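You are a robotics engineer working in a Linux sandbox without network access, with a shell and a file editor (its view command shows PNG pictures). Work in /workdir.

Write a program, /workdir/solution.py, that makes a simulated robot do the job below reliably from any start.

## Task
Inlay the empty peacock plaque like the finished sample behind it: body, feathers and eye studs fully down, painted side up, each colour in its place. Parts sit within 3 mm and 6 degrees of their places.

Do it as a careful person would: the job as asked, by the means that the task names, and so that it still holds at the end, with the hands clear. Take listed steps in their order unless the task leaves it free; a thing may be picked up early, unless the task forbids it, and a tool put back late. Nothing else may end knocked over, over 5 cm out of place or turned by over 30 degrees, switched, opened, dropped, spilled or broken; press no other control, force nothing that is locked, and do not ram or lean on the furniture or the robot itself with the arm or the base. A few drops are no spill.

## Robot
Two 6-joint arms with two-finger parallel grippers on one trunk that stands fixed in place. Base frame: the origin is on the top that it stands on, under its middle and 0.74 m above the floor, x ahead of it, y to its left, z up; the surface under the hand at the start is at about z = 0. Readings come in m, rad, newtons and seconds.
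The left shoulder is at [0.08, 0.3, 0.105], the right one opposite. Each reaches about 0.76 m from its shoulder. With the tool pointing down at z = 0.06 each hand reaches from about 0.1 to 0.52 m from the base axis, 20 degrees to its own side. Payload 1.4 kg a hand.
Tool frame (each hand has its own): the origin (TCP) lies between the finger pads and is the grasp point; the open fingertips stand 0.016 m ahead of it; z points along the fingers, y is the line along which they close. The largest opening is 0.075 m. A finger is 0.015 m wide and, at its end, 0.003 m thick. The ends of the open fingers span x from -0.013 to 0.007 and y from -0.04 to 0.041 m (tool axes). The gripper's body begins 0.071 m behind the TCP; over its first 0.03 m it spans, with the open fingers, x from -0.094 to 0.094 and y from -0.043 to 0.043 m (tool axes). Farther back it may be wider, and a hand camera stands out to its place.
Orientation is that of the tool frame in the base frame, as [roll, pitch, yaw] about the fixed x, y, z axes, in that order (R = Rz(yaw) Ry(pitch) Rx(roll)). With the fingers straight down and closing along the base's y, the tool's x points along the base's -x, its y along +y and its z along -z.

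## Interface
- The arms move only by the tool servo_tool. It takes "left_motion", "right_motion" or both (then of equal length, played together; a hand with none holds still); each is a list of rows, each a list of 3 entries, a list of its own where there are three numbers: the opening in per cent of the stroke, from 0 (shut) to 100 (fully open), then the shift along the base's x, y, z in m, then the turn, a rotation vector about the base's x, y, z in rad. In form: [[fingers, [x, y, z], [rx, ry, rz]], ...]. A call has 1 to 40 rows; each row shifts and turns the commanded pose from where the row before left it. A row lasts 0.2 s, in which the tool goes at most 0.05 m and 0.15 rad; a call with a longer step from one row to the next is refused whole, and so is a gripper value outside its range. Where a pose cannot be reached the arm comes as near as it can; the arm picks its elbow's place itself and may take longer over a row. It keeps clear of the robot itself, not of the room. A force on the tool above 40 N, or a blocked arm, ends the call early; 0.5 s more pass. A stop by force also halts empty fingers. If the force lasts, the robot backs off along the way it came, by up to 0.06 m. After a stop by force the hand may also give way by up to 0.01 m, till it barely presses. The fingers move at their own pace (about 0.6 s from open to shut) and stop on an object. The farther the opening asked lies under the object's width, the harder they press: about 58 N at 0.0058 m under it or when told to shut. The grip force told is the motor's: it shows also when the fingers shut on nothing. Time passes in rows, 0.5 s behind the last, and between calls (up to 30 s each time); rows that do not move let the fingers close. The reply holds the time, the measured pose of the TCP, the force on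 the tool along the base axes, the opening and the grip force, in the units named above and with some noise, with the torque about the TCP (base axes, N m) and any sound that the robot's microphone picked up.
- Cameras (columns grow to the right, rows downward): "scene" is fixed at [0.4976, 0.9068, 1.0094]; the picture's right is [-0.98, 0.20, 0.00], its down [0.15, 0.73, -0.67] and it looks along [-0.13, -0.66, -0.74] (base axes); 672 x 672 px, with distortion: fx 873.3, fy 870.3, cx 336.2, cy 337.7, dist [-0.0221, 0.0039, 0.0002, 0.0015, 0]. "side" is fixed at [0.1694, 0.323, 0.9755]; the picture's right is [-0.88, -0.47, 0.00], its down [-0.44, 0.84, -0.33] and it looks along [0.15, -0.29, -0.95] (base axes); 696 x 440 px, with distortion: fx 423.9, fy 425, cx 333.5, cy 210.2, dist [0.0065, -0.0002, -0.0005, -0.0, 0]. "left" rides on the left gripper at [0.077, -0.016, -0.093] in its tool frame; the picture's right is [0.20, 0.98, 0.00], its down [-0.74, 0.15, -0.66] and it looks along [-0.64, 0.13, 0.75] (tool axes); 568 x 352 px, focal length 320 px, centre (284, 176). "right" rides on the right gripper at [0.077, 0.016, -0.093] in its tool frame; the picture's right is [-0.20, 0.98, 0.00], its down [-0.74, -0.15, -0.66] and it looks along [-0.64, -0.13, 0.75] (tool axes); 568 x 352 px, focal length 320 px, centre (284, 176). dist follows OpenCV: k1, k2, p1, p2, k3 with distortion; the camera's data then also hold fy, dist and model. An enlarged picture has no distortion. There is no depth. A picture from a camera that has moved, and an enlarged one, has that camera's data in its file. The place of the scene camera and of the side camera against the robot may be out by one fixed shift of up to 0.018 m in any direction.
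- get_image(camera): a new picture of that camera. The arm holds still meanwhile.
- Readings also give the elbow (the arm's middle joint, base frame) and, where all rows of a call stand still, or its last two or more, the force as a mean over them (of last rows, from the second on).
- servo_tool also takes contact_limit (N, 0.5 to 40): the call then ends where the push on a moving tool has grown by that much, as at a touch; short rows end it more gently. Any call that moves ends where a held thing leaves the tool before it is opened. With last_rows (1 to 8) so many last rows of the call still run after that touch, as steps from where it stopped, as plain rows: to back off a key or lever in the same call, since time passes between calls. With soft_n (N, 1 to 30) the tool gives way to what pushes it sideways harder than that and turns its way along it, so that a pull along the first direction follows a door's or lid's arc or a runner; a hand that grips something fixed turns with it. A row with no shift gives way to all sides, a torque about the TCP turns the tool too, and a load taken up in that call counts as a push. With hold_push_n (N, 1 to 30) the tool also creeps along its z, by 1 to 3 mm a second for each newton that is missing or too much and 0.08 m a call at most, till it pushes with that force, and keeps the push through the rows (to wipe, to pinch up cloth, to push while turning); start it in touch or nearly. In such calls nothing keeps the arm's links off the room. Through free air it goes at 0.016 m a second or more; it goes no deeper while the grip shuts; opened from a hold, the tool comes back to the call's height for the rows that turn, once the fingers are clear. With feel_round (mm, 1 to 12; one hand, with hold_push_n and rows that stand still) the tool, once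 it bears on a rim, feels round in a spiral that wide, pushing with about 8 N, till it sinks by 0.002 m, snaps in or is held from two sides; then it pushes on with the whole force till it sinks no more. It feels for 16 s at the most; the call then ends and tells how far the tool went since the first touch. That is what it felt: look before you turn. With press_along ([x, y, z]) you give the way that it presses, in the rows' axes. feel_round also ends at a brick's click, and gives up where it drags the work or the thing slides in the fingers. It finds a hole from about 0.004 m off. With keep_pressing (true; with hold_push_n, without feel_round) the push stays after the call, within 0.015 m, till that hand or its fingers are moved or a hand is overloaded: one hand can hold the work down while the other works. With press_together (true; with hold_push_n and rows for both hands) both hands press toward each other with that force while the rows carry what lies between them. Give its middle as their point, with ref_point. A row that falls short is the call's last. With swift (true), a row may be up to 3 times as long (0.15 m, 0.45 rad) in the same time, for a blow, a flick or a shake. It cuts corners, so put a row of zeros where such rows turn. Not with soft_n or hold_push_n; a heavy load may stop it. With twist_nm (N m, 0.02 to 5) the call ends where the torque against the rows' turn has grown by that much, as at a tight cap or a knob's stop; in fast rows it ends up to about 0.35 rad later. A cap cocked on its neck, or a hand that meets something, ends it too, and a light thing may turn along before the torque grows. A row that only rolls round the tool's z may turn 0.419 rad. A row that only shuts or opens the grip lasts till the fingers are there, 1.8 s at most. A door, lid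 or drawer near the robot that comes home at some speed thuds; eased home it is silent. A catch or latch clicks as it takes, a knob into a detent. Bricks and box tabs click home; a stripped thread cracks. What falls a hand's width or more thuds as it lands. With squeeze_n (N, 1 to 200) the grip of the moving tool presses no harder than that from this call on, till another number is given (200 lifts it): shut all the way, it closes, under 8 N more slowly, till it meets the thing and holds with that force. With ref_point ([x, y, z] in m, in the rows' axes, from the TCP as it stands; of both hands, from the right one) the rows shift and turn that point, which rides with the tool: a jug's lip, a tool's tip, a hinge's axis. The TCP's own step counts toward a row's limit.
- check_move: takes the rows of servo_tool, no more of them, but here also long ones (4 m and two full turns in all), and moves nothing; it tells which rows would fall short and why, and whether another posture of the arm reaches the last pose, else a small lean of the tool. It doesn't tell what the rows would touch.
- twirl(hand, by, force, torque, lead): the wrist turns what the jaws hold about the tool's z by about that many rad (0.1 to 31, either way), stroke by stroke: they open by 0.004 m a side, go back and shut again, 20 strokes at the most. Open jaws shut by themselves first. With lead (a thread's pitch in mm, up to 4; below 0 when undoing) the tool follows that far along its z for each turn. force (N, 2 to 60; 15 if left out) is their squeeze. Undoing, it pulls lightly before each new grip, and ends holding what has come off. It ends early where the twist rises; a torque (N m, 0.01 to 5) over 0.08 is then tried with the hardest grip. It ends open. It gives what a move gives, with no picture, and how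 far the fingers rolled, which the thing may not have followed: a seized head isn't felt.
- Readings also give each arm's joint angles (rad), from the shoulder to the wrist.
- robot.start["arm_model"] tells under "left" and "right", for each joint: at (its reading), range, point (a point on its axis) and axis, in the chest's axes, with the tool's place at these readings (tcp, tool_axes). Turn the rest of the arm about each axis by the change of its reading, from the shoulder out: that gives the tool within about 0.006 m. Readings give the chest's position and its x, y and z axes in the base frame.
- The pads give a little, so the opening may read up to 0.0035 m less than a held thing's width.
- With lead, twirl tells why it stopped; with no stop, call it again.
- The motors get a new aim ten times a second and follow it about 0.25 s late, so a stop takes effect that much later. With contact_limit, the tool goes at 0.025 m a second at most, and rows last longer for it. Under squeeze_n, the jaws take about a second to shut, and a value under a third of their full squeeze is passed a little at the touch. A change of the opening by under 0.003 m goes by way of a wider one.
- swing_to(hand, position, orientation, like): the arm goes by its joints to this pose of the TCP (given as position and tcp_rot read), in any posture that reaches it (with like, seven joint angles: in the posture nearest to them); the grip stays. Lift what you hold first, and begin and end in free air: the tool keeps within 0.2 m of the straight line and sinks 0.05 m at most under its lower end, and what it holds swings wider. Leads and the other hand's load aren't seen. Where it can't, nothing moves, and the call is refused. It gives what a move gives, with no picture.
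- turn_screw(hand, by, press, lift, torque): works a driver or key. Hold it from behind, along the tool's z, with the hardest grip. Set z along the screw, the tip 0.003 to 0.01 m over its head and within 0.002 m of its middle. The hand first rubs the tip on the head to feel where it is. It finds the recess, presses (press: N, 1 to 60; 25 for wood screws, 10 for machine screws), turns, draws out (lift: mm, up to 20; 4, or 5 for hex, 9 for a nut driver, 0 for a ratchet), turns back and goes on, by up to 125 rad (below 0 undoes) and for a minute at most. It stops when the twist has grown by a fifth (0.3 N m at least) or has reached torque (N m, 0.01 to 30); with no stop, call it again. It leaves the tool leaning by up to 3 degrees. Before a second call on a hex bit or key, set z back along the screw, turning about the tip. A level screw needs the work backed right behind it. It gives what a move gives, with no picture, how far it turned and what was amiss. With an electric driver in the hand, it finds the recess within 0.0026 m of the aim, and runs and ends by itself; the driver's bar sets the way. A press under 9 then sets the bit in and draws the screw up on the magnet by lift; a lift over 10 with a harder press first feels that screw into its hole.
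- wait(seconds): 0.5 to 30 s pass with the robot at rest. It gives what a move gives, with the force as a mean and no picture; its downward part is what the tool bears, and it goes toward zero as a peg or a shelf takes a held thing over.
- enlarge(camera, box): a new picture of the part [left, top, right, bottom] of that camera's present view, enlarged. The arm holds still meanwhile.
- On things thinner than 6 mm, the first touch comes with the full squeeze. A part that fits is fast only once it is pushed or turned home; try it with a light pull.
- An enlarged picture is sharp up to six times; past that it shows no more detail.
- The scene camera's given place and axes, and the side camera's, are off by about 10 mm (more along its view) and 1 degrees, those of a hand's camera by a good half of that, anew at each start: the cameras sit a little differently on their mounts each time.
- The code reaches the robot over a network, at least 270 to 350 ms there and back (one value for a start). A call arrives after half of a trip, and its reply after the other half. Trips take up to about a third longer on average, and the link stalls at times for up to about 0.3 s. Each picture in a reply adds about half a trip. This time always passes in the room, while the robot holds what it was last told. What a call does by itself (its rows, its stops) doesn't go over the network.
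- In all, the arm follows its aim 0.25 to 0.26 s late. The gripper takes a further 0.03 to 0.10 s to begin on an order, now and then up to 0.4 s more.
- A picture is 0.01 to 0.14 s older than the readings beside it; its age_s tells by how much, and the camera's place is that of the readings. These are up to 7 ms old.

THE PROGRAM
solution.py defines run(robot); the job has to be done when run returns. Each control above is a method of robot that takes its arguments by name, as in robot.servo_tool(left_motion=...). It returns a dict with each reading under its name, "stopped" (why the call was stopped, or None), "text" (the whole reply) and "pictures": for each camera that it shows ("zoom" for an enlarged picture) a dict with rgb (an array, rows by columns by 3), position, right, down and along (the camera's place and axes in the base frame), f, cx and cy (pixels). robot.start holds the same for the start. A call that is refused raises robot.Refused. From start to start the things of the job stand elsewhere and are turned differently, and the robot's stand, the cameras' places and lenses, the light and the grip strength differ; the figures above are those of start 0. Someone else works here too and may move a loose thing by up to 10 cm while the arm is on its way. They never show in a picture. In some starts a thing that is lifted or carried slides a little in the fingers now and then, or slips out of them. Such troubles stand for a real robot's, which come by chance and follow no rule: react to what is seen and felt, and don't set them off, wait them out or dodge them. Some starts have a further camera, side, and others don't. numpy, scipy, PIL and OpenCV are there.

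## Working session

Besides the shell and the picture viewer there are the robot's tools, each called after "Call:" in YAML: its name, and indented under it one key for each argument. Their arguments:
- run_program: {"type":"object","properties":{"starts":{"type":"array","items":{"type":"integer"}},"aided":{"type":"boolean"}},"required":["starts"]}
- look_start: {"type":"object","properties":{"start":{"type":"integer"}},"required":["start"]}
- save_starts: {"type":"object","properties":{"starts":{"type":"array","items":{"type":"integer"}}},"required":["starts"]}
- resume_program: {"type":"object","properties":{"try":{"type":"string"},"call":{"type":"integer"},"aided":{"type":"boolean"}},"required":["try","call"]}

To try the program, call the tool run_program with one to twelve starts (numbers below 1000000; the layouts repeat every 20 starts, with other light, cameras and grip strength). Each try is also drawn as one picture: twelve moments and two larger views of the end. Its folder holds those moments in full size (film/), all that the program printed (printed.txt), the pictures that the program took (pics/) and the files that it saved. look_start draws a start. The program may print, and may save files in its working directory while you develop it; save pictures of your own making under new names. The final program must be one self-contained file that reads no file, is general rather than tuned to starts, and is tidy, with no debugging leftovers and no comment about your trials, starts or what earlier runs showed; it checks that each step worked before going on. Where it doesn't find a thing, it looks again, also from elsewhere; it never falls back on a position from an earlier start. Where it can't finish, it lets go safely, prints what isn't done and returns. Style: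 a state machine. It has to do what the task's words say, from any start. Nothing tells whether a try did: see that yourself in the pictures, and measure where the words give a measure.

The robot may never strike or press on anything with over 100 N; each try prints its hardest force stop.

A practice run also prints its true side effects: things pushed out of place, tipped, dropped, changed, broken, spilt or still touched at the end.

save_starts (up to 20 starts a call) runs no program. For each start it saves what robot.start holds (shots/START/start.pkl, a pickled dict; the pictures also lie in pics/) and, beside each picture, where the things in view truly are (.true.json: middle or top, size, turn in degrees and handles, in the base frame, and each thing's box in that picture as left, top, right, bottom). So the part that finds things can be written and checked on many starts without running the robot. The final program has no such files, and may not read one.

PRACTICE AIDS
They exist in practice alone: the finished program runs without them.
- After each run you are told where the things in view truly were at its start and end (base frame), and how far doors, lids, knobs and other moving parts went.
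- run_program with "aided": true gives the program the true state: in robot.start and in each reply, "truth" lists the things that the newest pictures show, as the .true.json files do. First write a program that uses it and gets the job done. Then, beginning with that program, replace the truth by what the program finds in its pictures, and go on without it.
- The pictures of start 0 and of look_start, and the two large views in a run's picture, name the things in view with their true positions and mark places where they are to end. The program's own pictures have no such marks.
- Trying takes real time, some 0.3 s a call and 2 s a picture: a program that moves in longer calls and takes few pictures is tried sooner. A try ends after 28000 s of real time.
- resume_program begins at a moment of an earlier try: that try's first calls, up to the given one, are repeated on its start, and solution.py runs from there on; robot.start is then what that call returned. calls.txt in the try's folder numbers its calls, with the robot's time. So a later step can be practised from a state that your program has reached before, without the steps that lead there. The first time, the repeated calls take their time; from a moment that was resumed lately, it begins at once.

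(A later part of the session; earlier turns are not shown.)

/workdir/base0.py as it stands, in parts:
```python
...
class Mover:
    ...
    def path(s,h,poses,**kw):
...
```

View /workdir/viz/f38a.png

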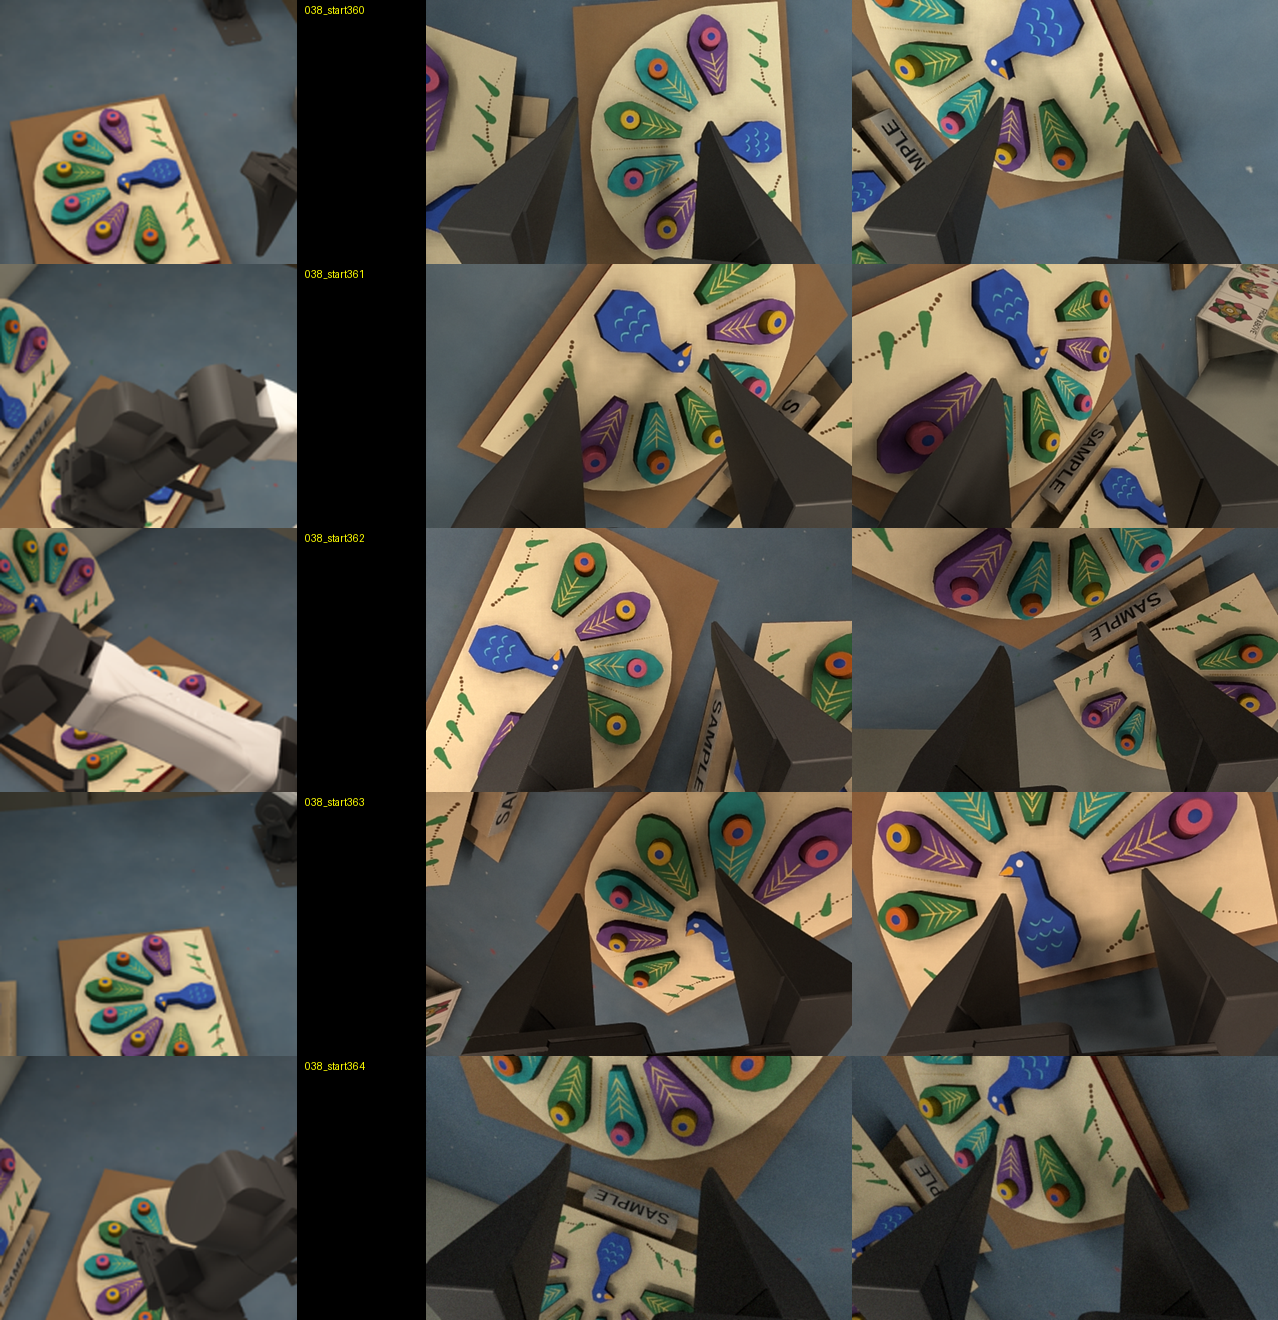

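View /workdir/viz/f38b.png

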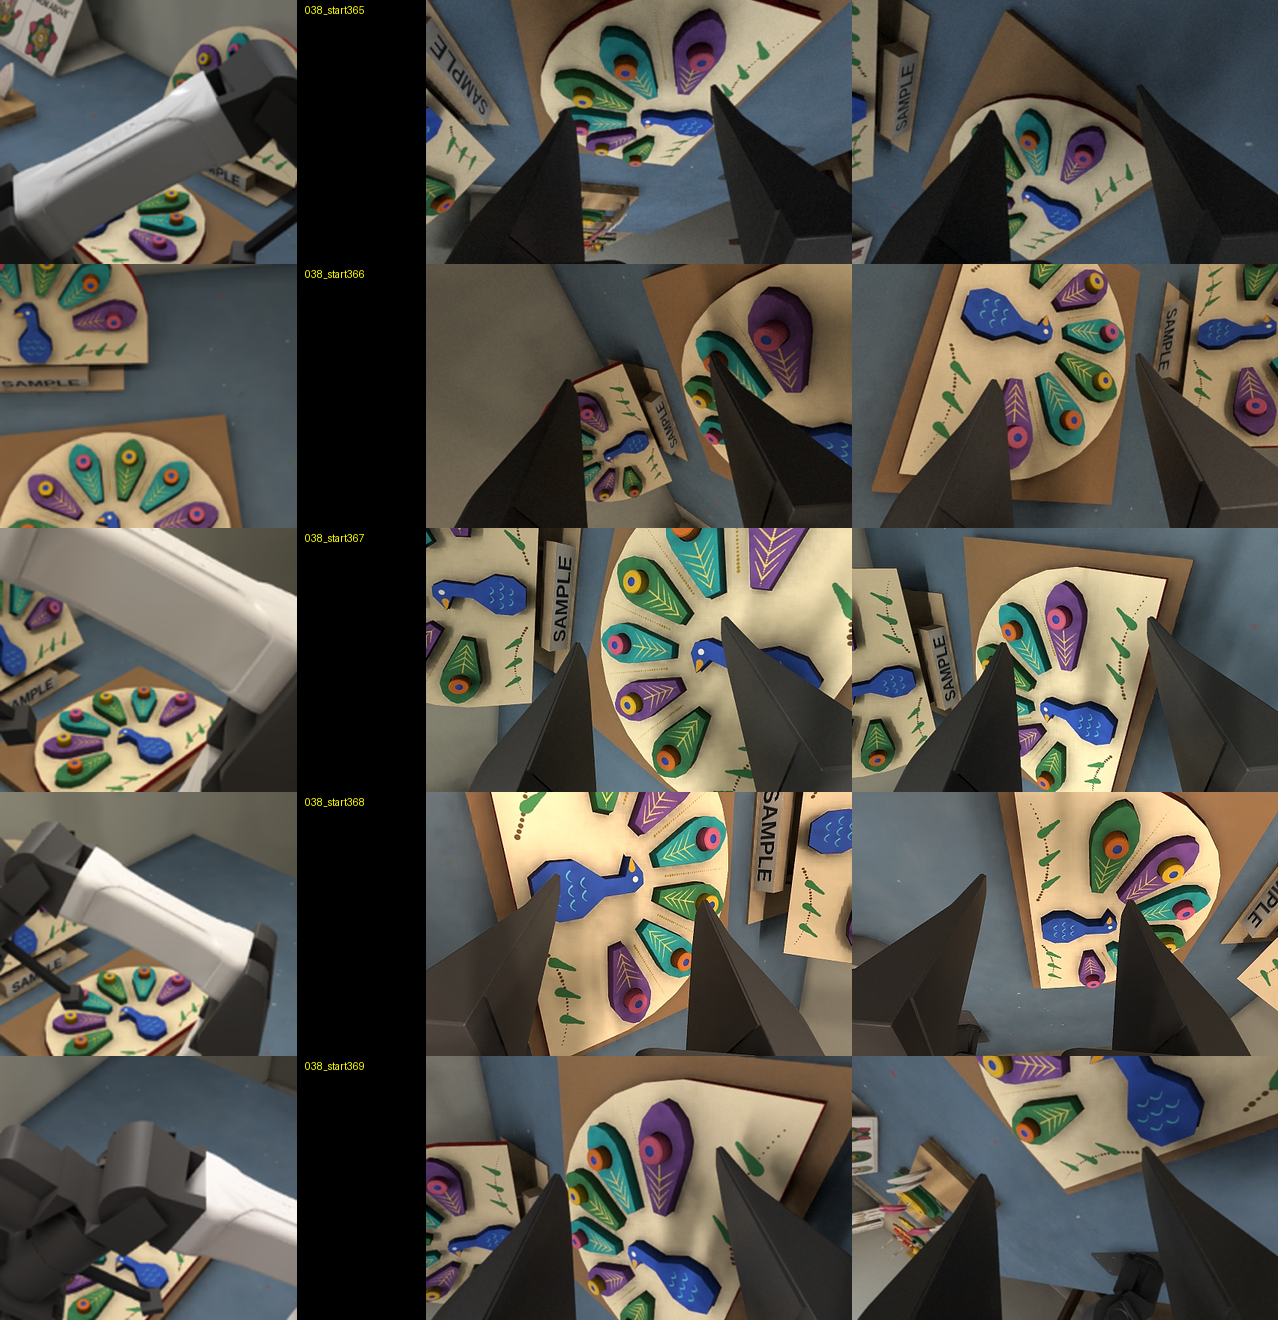

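View /workdir/viz/f38c.png

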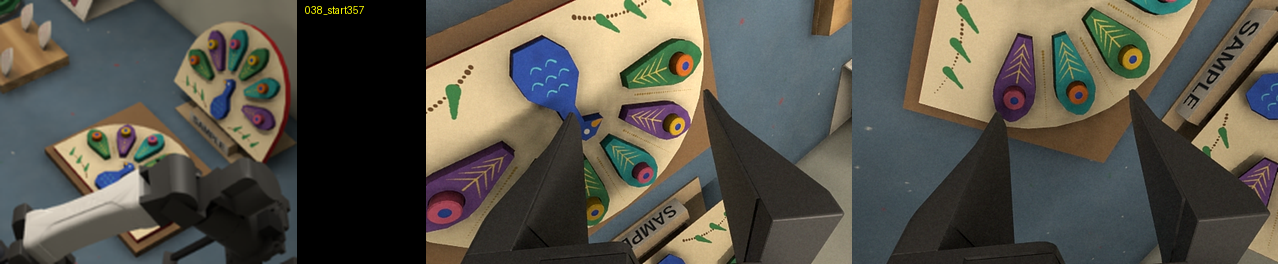

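View /workdir/runs/038_start361/film.png

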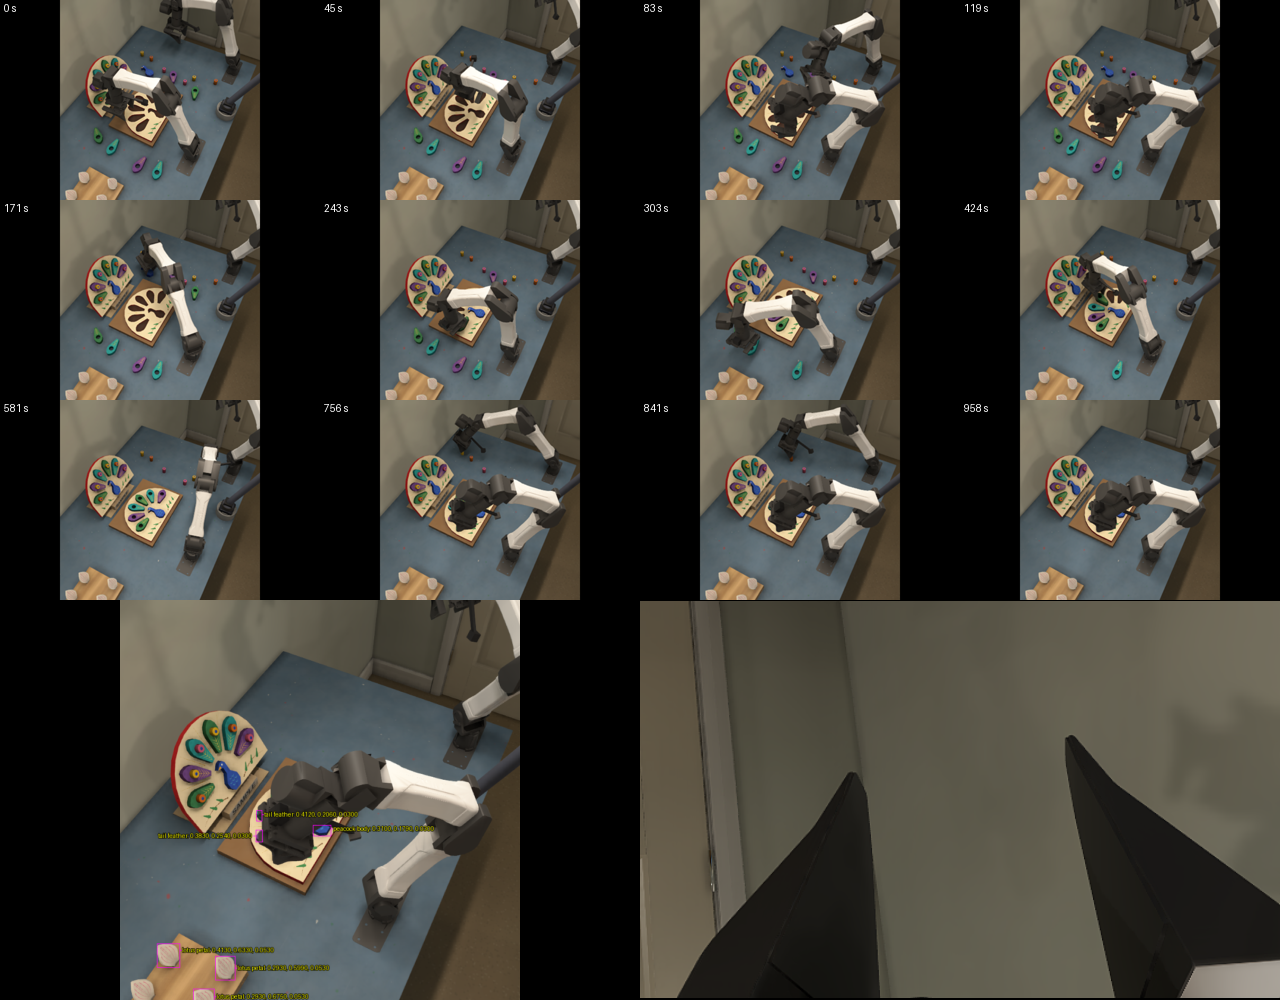

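```bash
cd /workdir && ls runs/038_start361/film runs/038_start362/film; sed -n '/def choose/,/def examine/p;/def recover/,$p' src/h_job.py
```

```text
runs/038_start361/film:
00_0s.png
01_45s.png
02_83s.png
03_119s.png
04_171s.png
05_243s.png
06_303s.png
07_424s.png
08_581s.png
09_756s.png
10_841s.png
11_958s.png

runs/038_start362/film:
00_0s.png
01_45s.png
02_94s.png
03_132s.png
04_193s.png
05_278s.png
06_436s.png
07_602s.png
08_788s.png
09_925s.png
10_1085s.png
11_1261s.png
    def choose(self):
        """Take the first open step for which there is a way."""
        self.choices += 1
        if self.choices > MOST_CHOICES:
            return State.FINISH
        steps = self.open_steps()
        for seat, pose, parts in steps:
            options = [(transfer.cost + part.setbacks, part, transfer) for part in parts
                       if (transfer := plan_step(self.room, part, pose))]
            if options:
                _, self.part, self.transfer = min(options, key=lambda option: option[0])
                self.seat = seat
                return State.EXAMINE if self.transfer.kind == "tip" and not self.part.oriented else State.APPROACH
        self.part = next((part for _, _, parts in steps for part in parts), None)
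        if self.part:
            raise Setback(f"no way is found to take the {self.part.paint} part")
        return State.SURVEY if self.missing() and self.surveys < 6 else State.INSPECT

    def examine(self):
    def recover(self):
        """After a setback: put a held part on the table, or free the hand and look for the part."""
        arm, part = self.arm, self.part
        if part is not None:
            part.setbacks += 1
        arm.servo(arm.still(6))
        if self.hooked:
            return State.UNHOOK
        if self.holding():
            self.mishaps += 1
            if self.mishaps > 3:
                return State.ABANDON
            self.transfer = plan_set_down(self.room, arm, part, self.in_hand)
            self.rise(CLEAR_HEIGHT)
            return State.CARRY if self.transfer else State.ABANDON
        if self.in_hand is not None:
            part.pose, self.in_hand = arm.pose @ self.in_hand, None
        if arm.opening < arm.gap - 2 * MM:
            arm.set_opening(arm.gap + 8 * MM)
        if arm.pose[2, 3] < 0.1:
            self.rise(LOOK_HEIGHT)
        if self.plaque_in_doubt:
            return State.INSPECT
        return State.CHOOSE if part is None or part.seat else State.SEARCH

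    def abandon(self):
        """Lower a part that cannot be taken anywhere until it bears on something, and let it go."""
        arm = self.arm
        try:
            for _ in range(25):
                height = arm.pose[2, 3]
                arm.servo(arm.lift(-OVERTRAVEL))
                if height - arm.pose[2, 3] < 1 * MM:
                    break
        except Setback as setback:
            print(setback)
        self.part.pose, self.in_hand = arm.pose @ self.in_hand, None
        arm.set_opening(arm.gap + 8 * MM)
        self.rise(LOOK_HEIGHT)
        return State.SEARCH if self.setbacks <= MOST_SETBACKS else State.FINISH

    # The end.

    def inspect(self):
        """Look the whole plaque over; go on if it has moved or a part has left its seat."""
        self.inspections += 1
        self.part = None
        filled = [seat for seat in self.seats if seat.part]
        doubted, self.plaque_in_doubt = self.plaque_in_doubt, False
        confirmed = set()
        for _ in range(4):
            points = [self.plaque @ seat.place for seat in self.seats if seat not in confirmed]
            points = np.vstack([apply(pose, at_height(circle(0.04, 6), 0.02)) for pose in points])
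            for view in self.looks_at(points, 2, 0.3):
                if self.resight_plaque(view):
                    confirmed |= {seat for seat in filled if self.shows_seated(view, seat)}
            if confirmed.issuperset(filled):
                break
        faulty = [seat for seat in filled if seat not in confirmed]
        for seat in faulty:
            print(f"the {seat.paint} part is no longer seen in the seat of {seat.name}")
            self.vacate(seat)
        return State.CHOOSE if (doubted or faulty) and self.inspections < 5 else State.FINISH

    def resight_plaque(self, view):
        """Find the plaque in a view, and follow it with its inlay if it has moved; returns whether it is seen."""
        inlay = [part for part in self.room.parts if part.seat]
        fit = fit_pose([view], PLAQUE, "cream", self.plaque, LANDMARK_SPREAD, self.room.things(), 14)
        if not fit.good:
            pose = find_plaque(view, self.plaque, 0.12).pose
            moved = [(part.shape, pose @ inv(self.plaque) @ part.pose) for part in inlay]
            fit = fit_pose([view], PLAQUE, "cream", pose, LANDMARK_SPREAD, moved, 10)
        if not fit.good or fit.count < 100:
            return False
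        if norm(apply(fit.pose, PLAQUE_LOOPS[0]) - apply(self.plaque, PLAQUE_LOOPS[0]), axis=1).max() > 8 * MM:
            move = shift(*fit.pose[:2, 3], PLAQUE_TOP) @ turn("z", heading(fit.pose)) @ inv(self.plaque)
            for part in inlay:
                part.pose = move @ part.pose
            self.plaque = move @ self.plaque
            self.room.set_plaque(self.plaque)
        view.place(self.plaque @ inv(fit.pose) @ view.pose)
        return True

    def shows_seated(self, view, seat):
        part = seat.part
        if not view.sees(part.middle[None])[0]:
            return False
        found = fit_in_seat(view, part, part.pose, seat.depth, self.screens([part]))
        return found is not None and found[1]

    def finish(self):
        for seat in self.seats:
            if seat.part is None:
                print(f"not done: the {seat.paint} part for {seat.name}")
        if not self.seats:
            print("not done: nothing is inlaid")
        for arm in self.arms:
            self.park(arm)
        return None


def run(robot):
    Job(robot).run()
```

```bash
cd /workdir && cat pv.py; ls runs/038_start362/pics/*.png | xargs -n1 basename | tr '\n' ' '; echo; ls runs/038_start368/pics/*.png | xargs -n1 basename | tr '\n' ' '
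```

```text
"""pv.py name run:call ... : pictures of a final-build run by call number"""
import sys,glob,os,cv2,numpy as np
ims=[]
for a in sys.argv[2:]:
    run,call=a.split(':'); d=glob.glob(f'runs/{run}*')[0]
    calls=[int(l.split()[0]) for l in open(d+'/calls.txt') if l.split()[3] in('get_image','enlarge')]
    pics=sorted(glob.glob(d+'/pics/*.png'),key=lambda p:int(os.path.basename(p).split('_')[0]))
    pics=pics[len(pics)-len(calls):]
    i=int(np.abs(np.array(calls)-int(call)).argmin())
    im=cv2.resize(cv2.imread(pics[i]),(568,352)); cv2.putText(im,f'{run} {calls[i]}',(4,16),0,.55,(0,255,255),1); ims.append(im)
while len(ims)%3: ims.append(0*ims[0])
cv2.imwrite(f'viz/{sys.argv[1]}.png',np.vstack([np.hstack(ims[i:i+3]) for i in range(0,len(ims),3)]))
000_left.png 000_right.png 000_scene.png 000_side.png 005_left.png 008_left.png 012_left.png 016_left.png 018_left.png 021_left.png 023_left.png 029_right.png 033_right.png 036_right.png 040_right.png 042_right.png 045_right.png 048_right.png 051_right.png 054_right.png 056_right.png 060_right.png 063_right.png 067_right.png 071_right.png 075_left.png 078_left.png 082_right.png 084_right.png 089_right.png 096_right.png 111_right.png 113_right.png 118_right.png 125_right.png 128_right.png 138_right.png 142_left.png 146_left.png 154_left.png 165_left.png 176_left.png 178_left.png 184_left.png 191_left.png 194_left.png 202_left.png 204_left.png 212_left.png 219_left.png 222_left.png 232_left.png 235_left.png 251_left.png 254_left.png 262_left.png 268_left.png 273_left.png 276_left.png 280_left.png 292_left.png 295_left.png 301_left.png 310_left.png 314_right.png 319_zoom.png 326_zoom.png 337_zoom.png 339_right.png 344_zoom.png 353_zoom.png 358_zoom.png 365_zoom.png 367_right.png 374_zoom.png 381_zoom.png 384_zoom.png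 395_zoom.png 398_right.png 401_left.png 406_left.png 413_left.png 420_left.png 427_left.png 435_left.png 440_left.png 448_left.png 452_right.png 458_right.png 466_right.png 475_left.png 480_left.png 486_left.png 498_left.png 501_right.png 505_zoom.png 512_zoom.png 521_left.png 526_zoom.png 533_zoom.png 535_zoom.png 542_zoom.png 545_right.png 550_zoom.png 558_zoom.png 569_zoom.png 571_right.png 576_zoom.png 583_zoom.png 594_zoom.png 596_right.png 598_right.png 
000_left.png 000_right.png 000_scene.png 000_side.png 005_left.png 008_left.png 011_left.png 014_left.png 016_left.png 020_left.png 022_left.png 028_right.png 032_right.png 035_right.png 038_right.png 041_right.png 045_right.png 047_right.png 050_right.png 052_right.png 055_right.png 059_left.png 062_left.png 065_left.png 067_left.png 070_left.png 074_right.png 079_right.png 086_right.png 100_right.png 102_right.png 107_right.png 115_right.png 127_right.png 130_left.png 135_left.png 143_left.png 146_left.png 158_left.png 161_left.png 166_left.png 174_left.png 176_left.png 189_left.png 193_left.png 203_left.png 205_left.png 211_left.png 218_left.png 224_left.png 233_left.png 236_left.png 241_left.png 248_left.png 253_left.png 256_left.png 259_left.png 270_left.png 272_left.png 278_left.png 284_left.png 291_left.png 297_left.png 303_left.png 308_left.png 317_left.png 320_right.png 325_right.png 331_right.png 341_right.png 343_right.png 347_zoom.png 354_zoom.png 358_zoom.png 365_zoom.png 367_right.png 372_zoom.png 379_zoom.png 382_zoom.png 392_zoom.png 394_right.png 399_zoom.png 406_zoom.png 415_zoom.png 418_right.png 422_zoom.png 429_zoom.png 437_left.png 443_zoom.png 450_zoom.png 457_zoom.png 459_left.png 465_zoom.png 475_zoom.png 483_zoom.png 486_right.png 492_zoom.png 498_zoom.png 506_left.png 511_zoom.png 518_zoom.png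 520_zoom.png 527_zoom.png 529_left.png 531_left.png 533_left.png 
```

```bash
cd /workdir && cat > mont.py <<'EOF'
"""mont.py name run first last : pictures by file number"""
import sys,glob,os,cv2,numpy as np
d=glob.glob(f'runs/{sys.argv[2]}*')[0]; a,b=int(sys.argv[3]),int(sys.argv[4])
ims=[]
for p in sorted(glob.glob(d+'/pics/*.png')):
    n=int(os.path.basename(p).split('_')[0])
    if a<=n<=b:
        im=cv2.resize(cv2.imread(p),(426,264),interpolation=cv2.INTER_AREA); cv2.putText(im,os.path.basename(p),(4,16),0,.5,(0,255,255),1); ims.append(im)
while len(ims)%4: ims.append(0*ims[0])
cv2.imwrite(f'viz/{sys.argv[1]}.png',np.vstack([np.hstack(ims[i:i+4]) for i in range(0,len(ims),4)]))
EOF
python3 mont.py g362a 038_start362 385 505; python3 mont.py g368a 038_start368 205 320
```

```text
(no output)
```

View /workdir/viz/g362a.png

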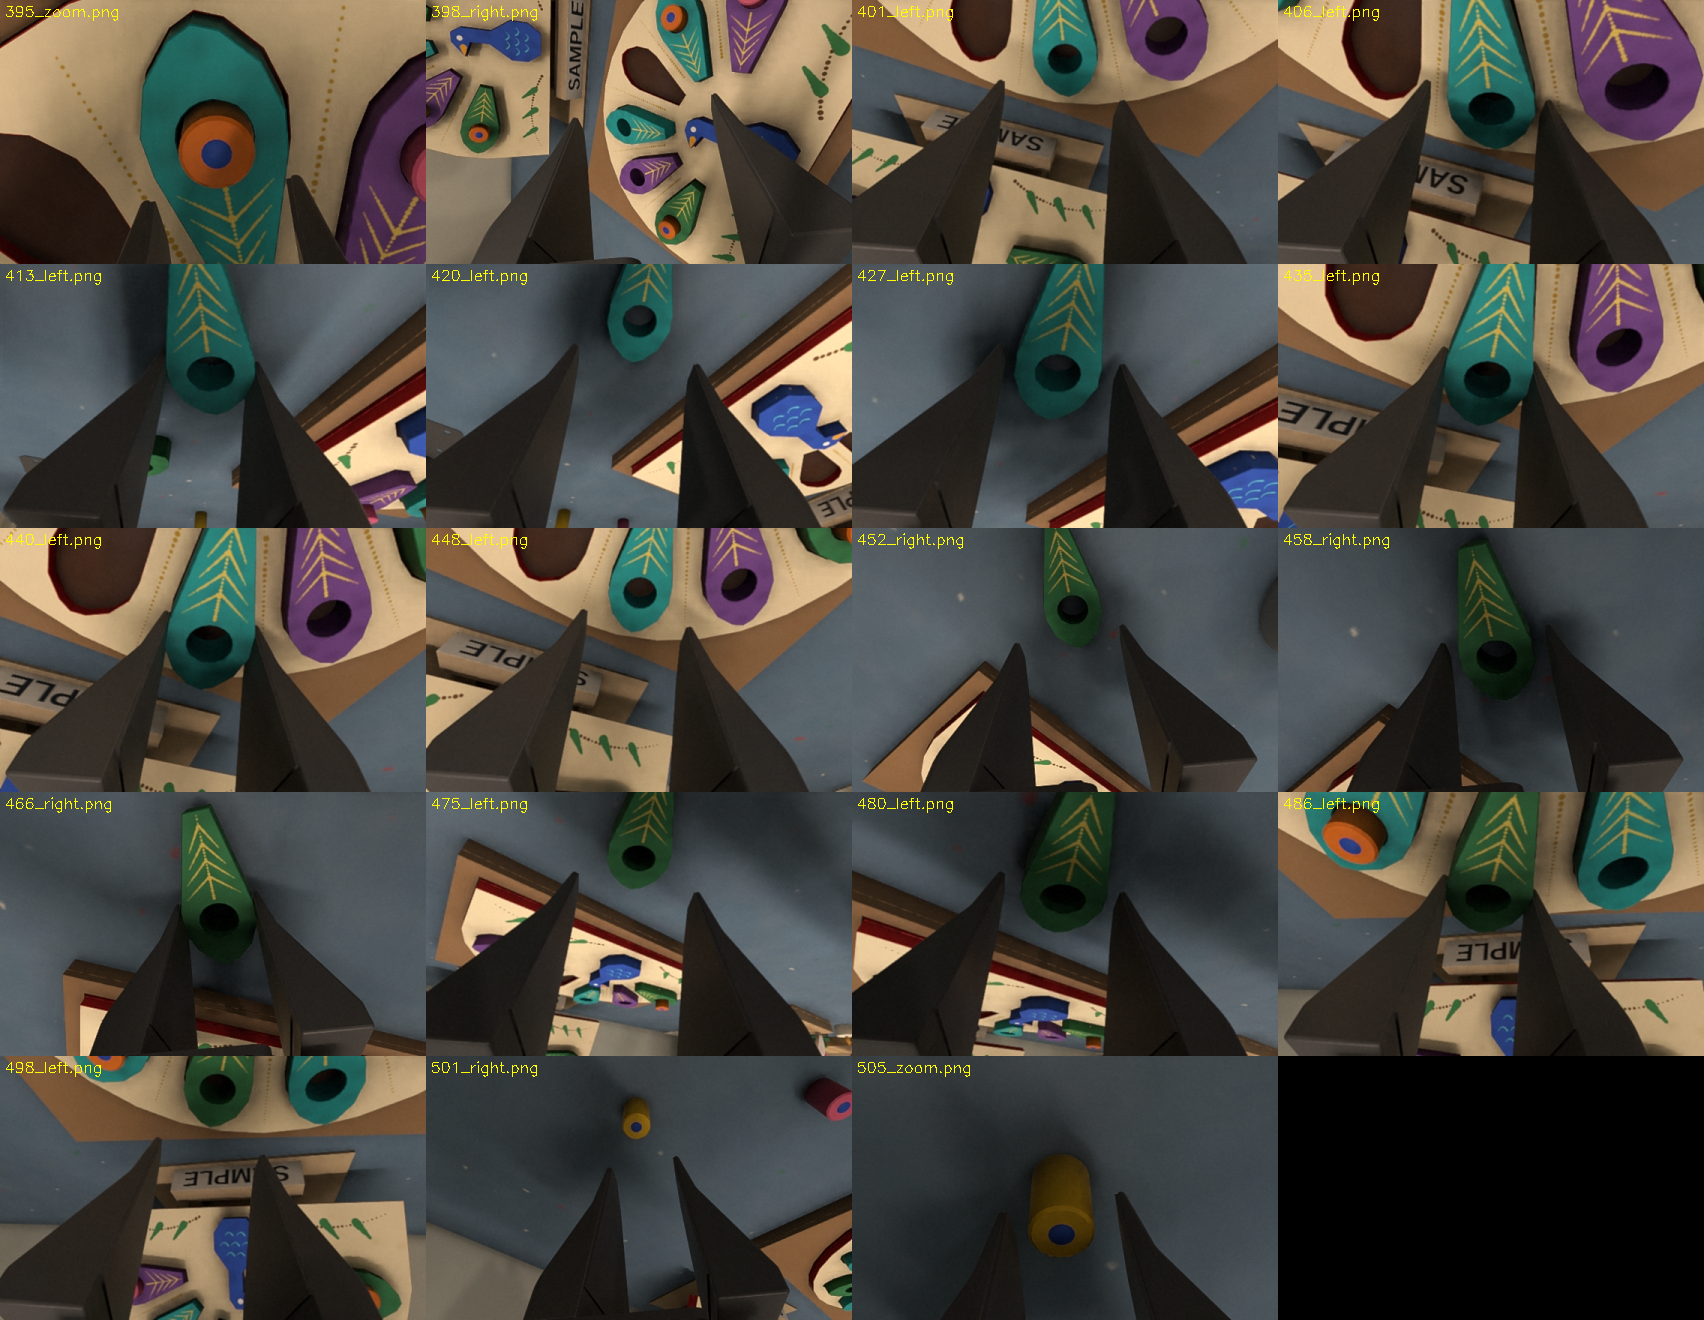

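View /workdir/viz/g368a.png

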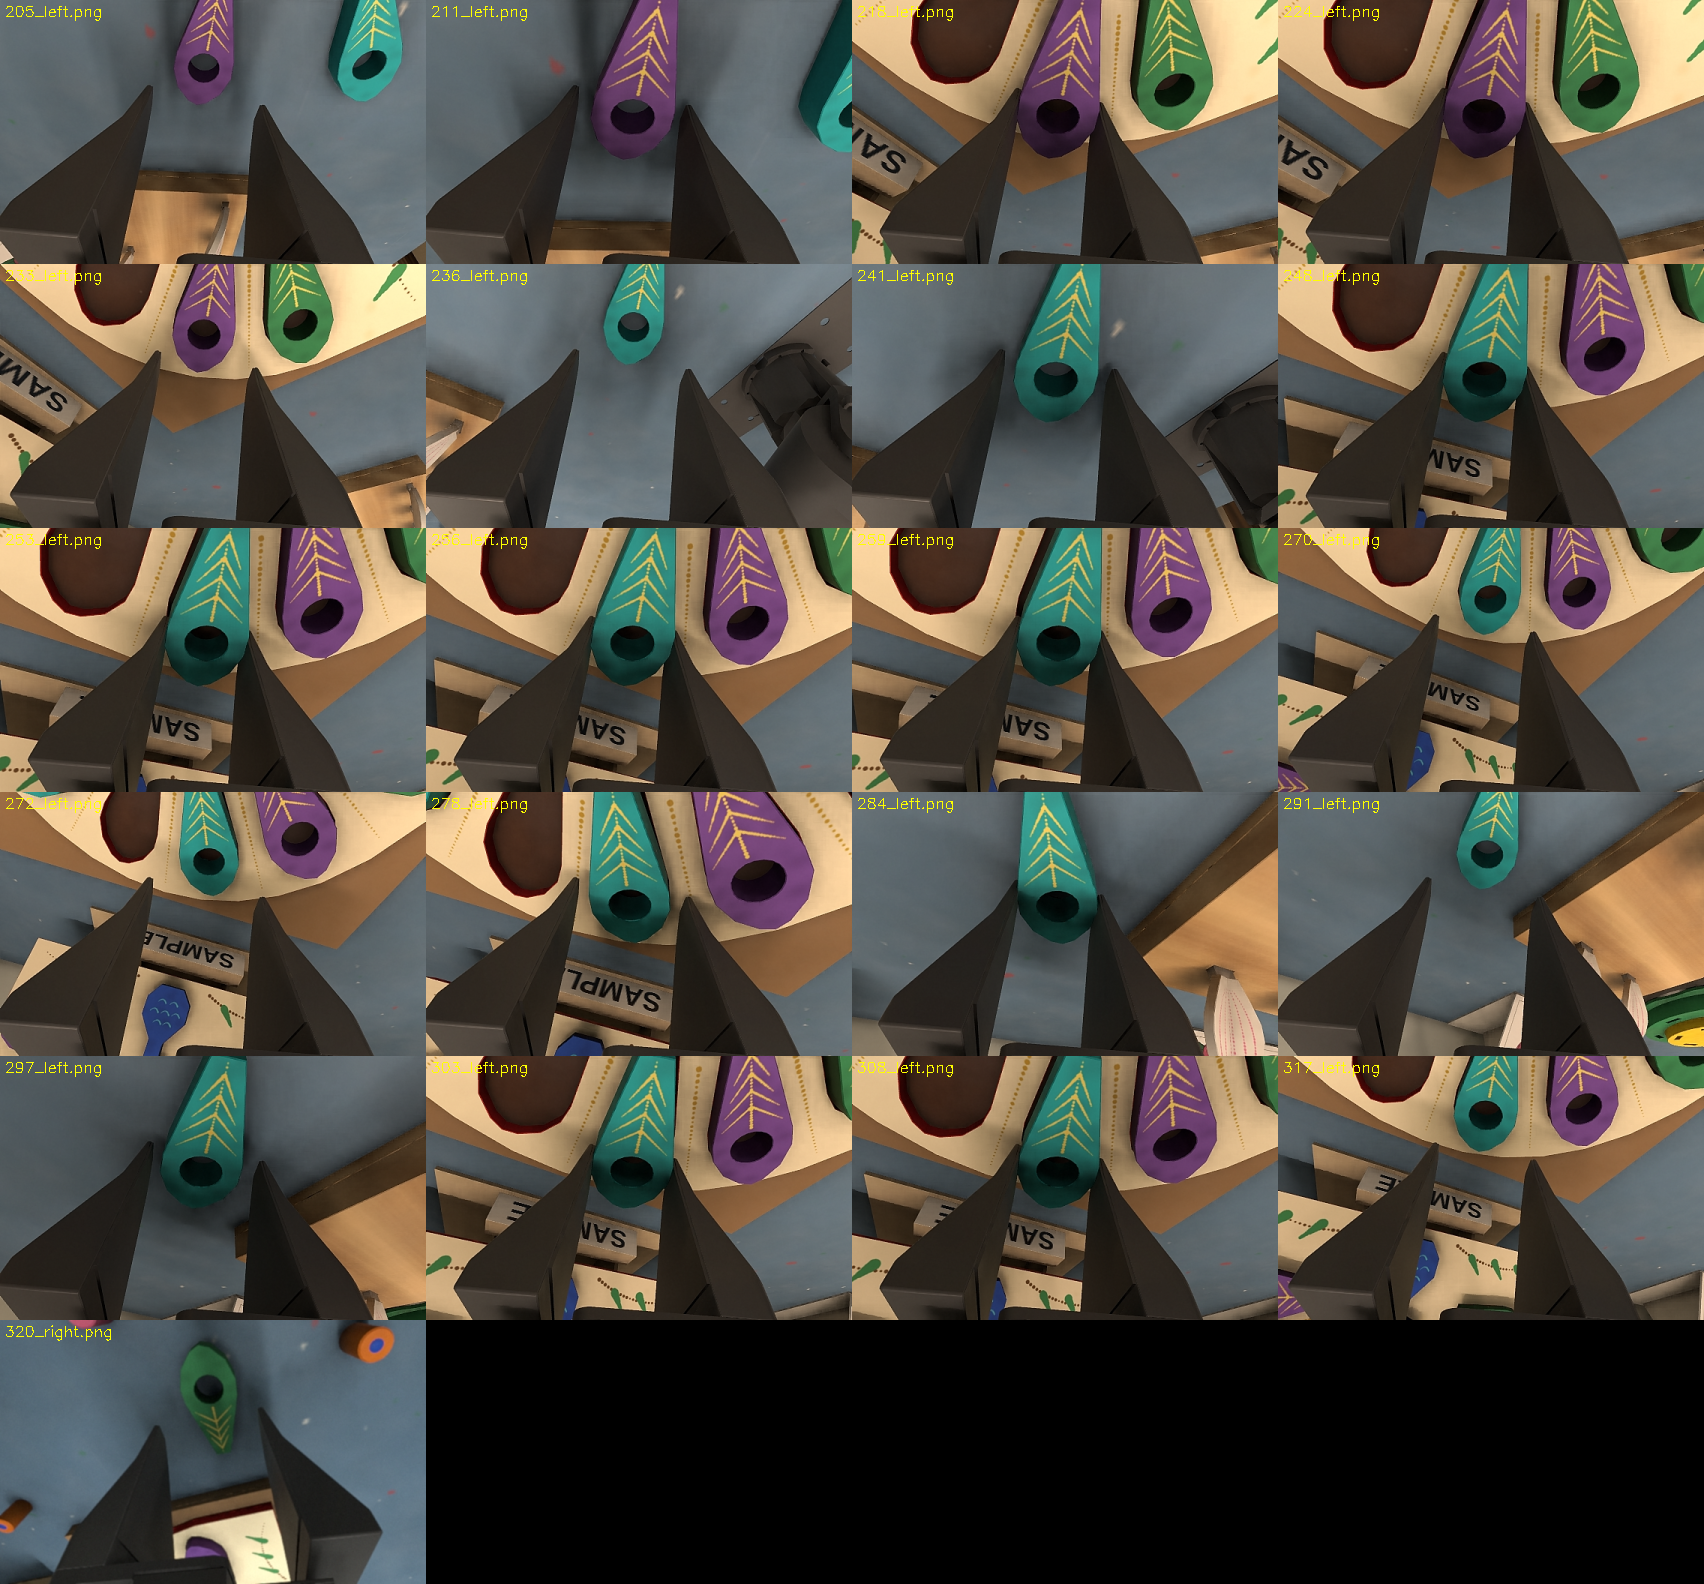

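```bash
cd /workdir && cmp solution.py final_037.py
```

```text
(no output)
```

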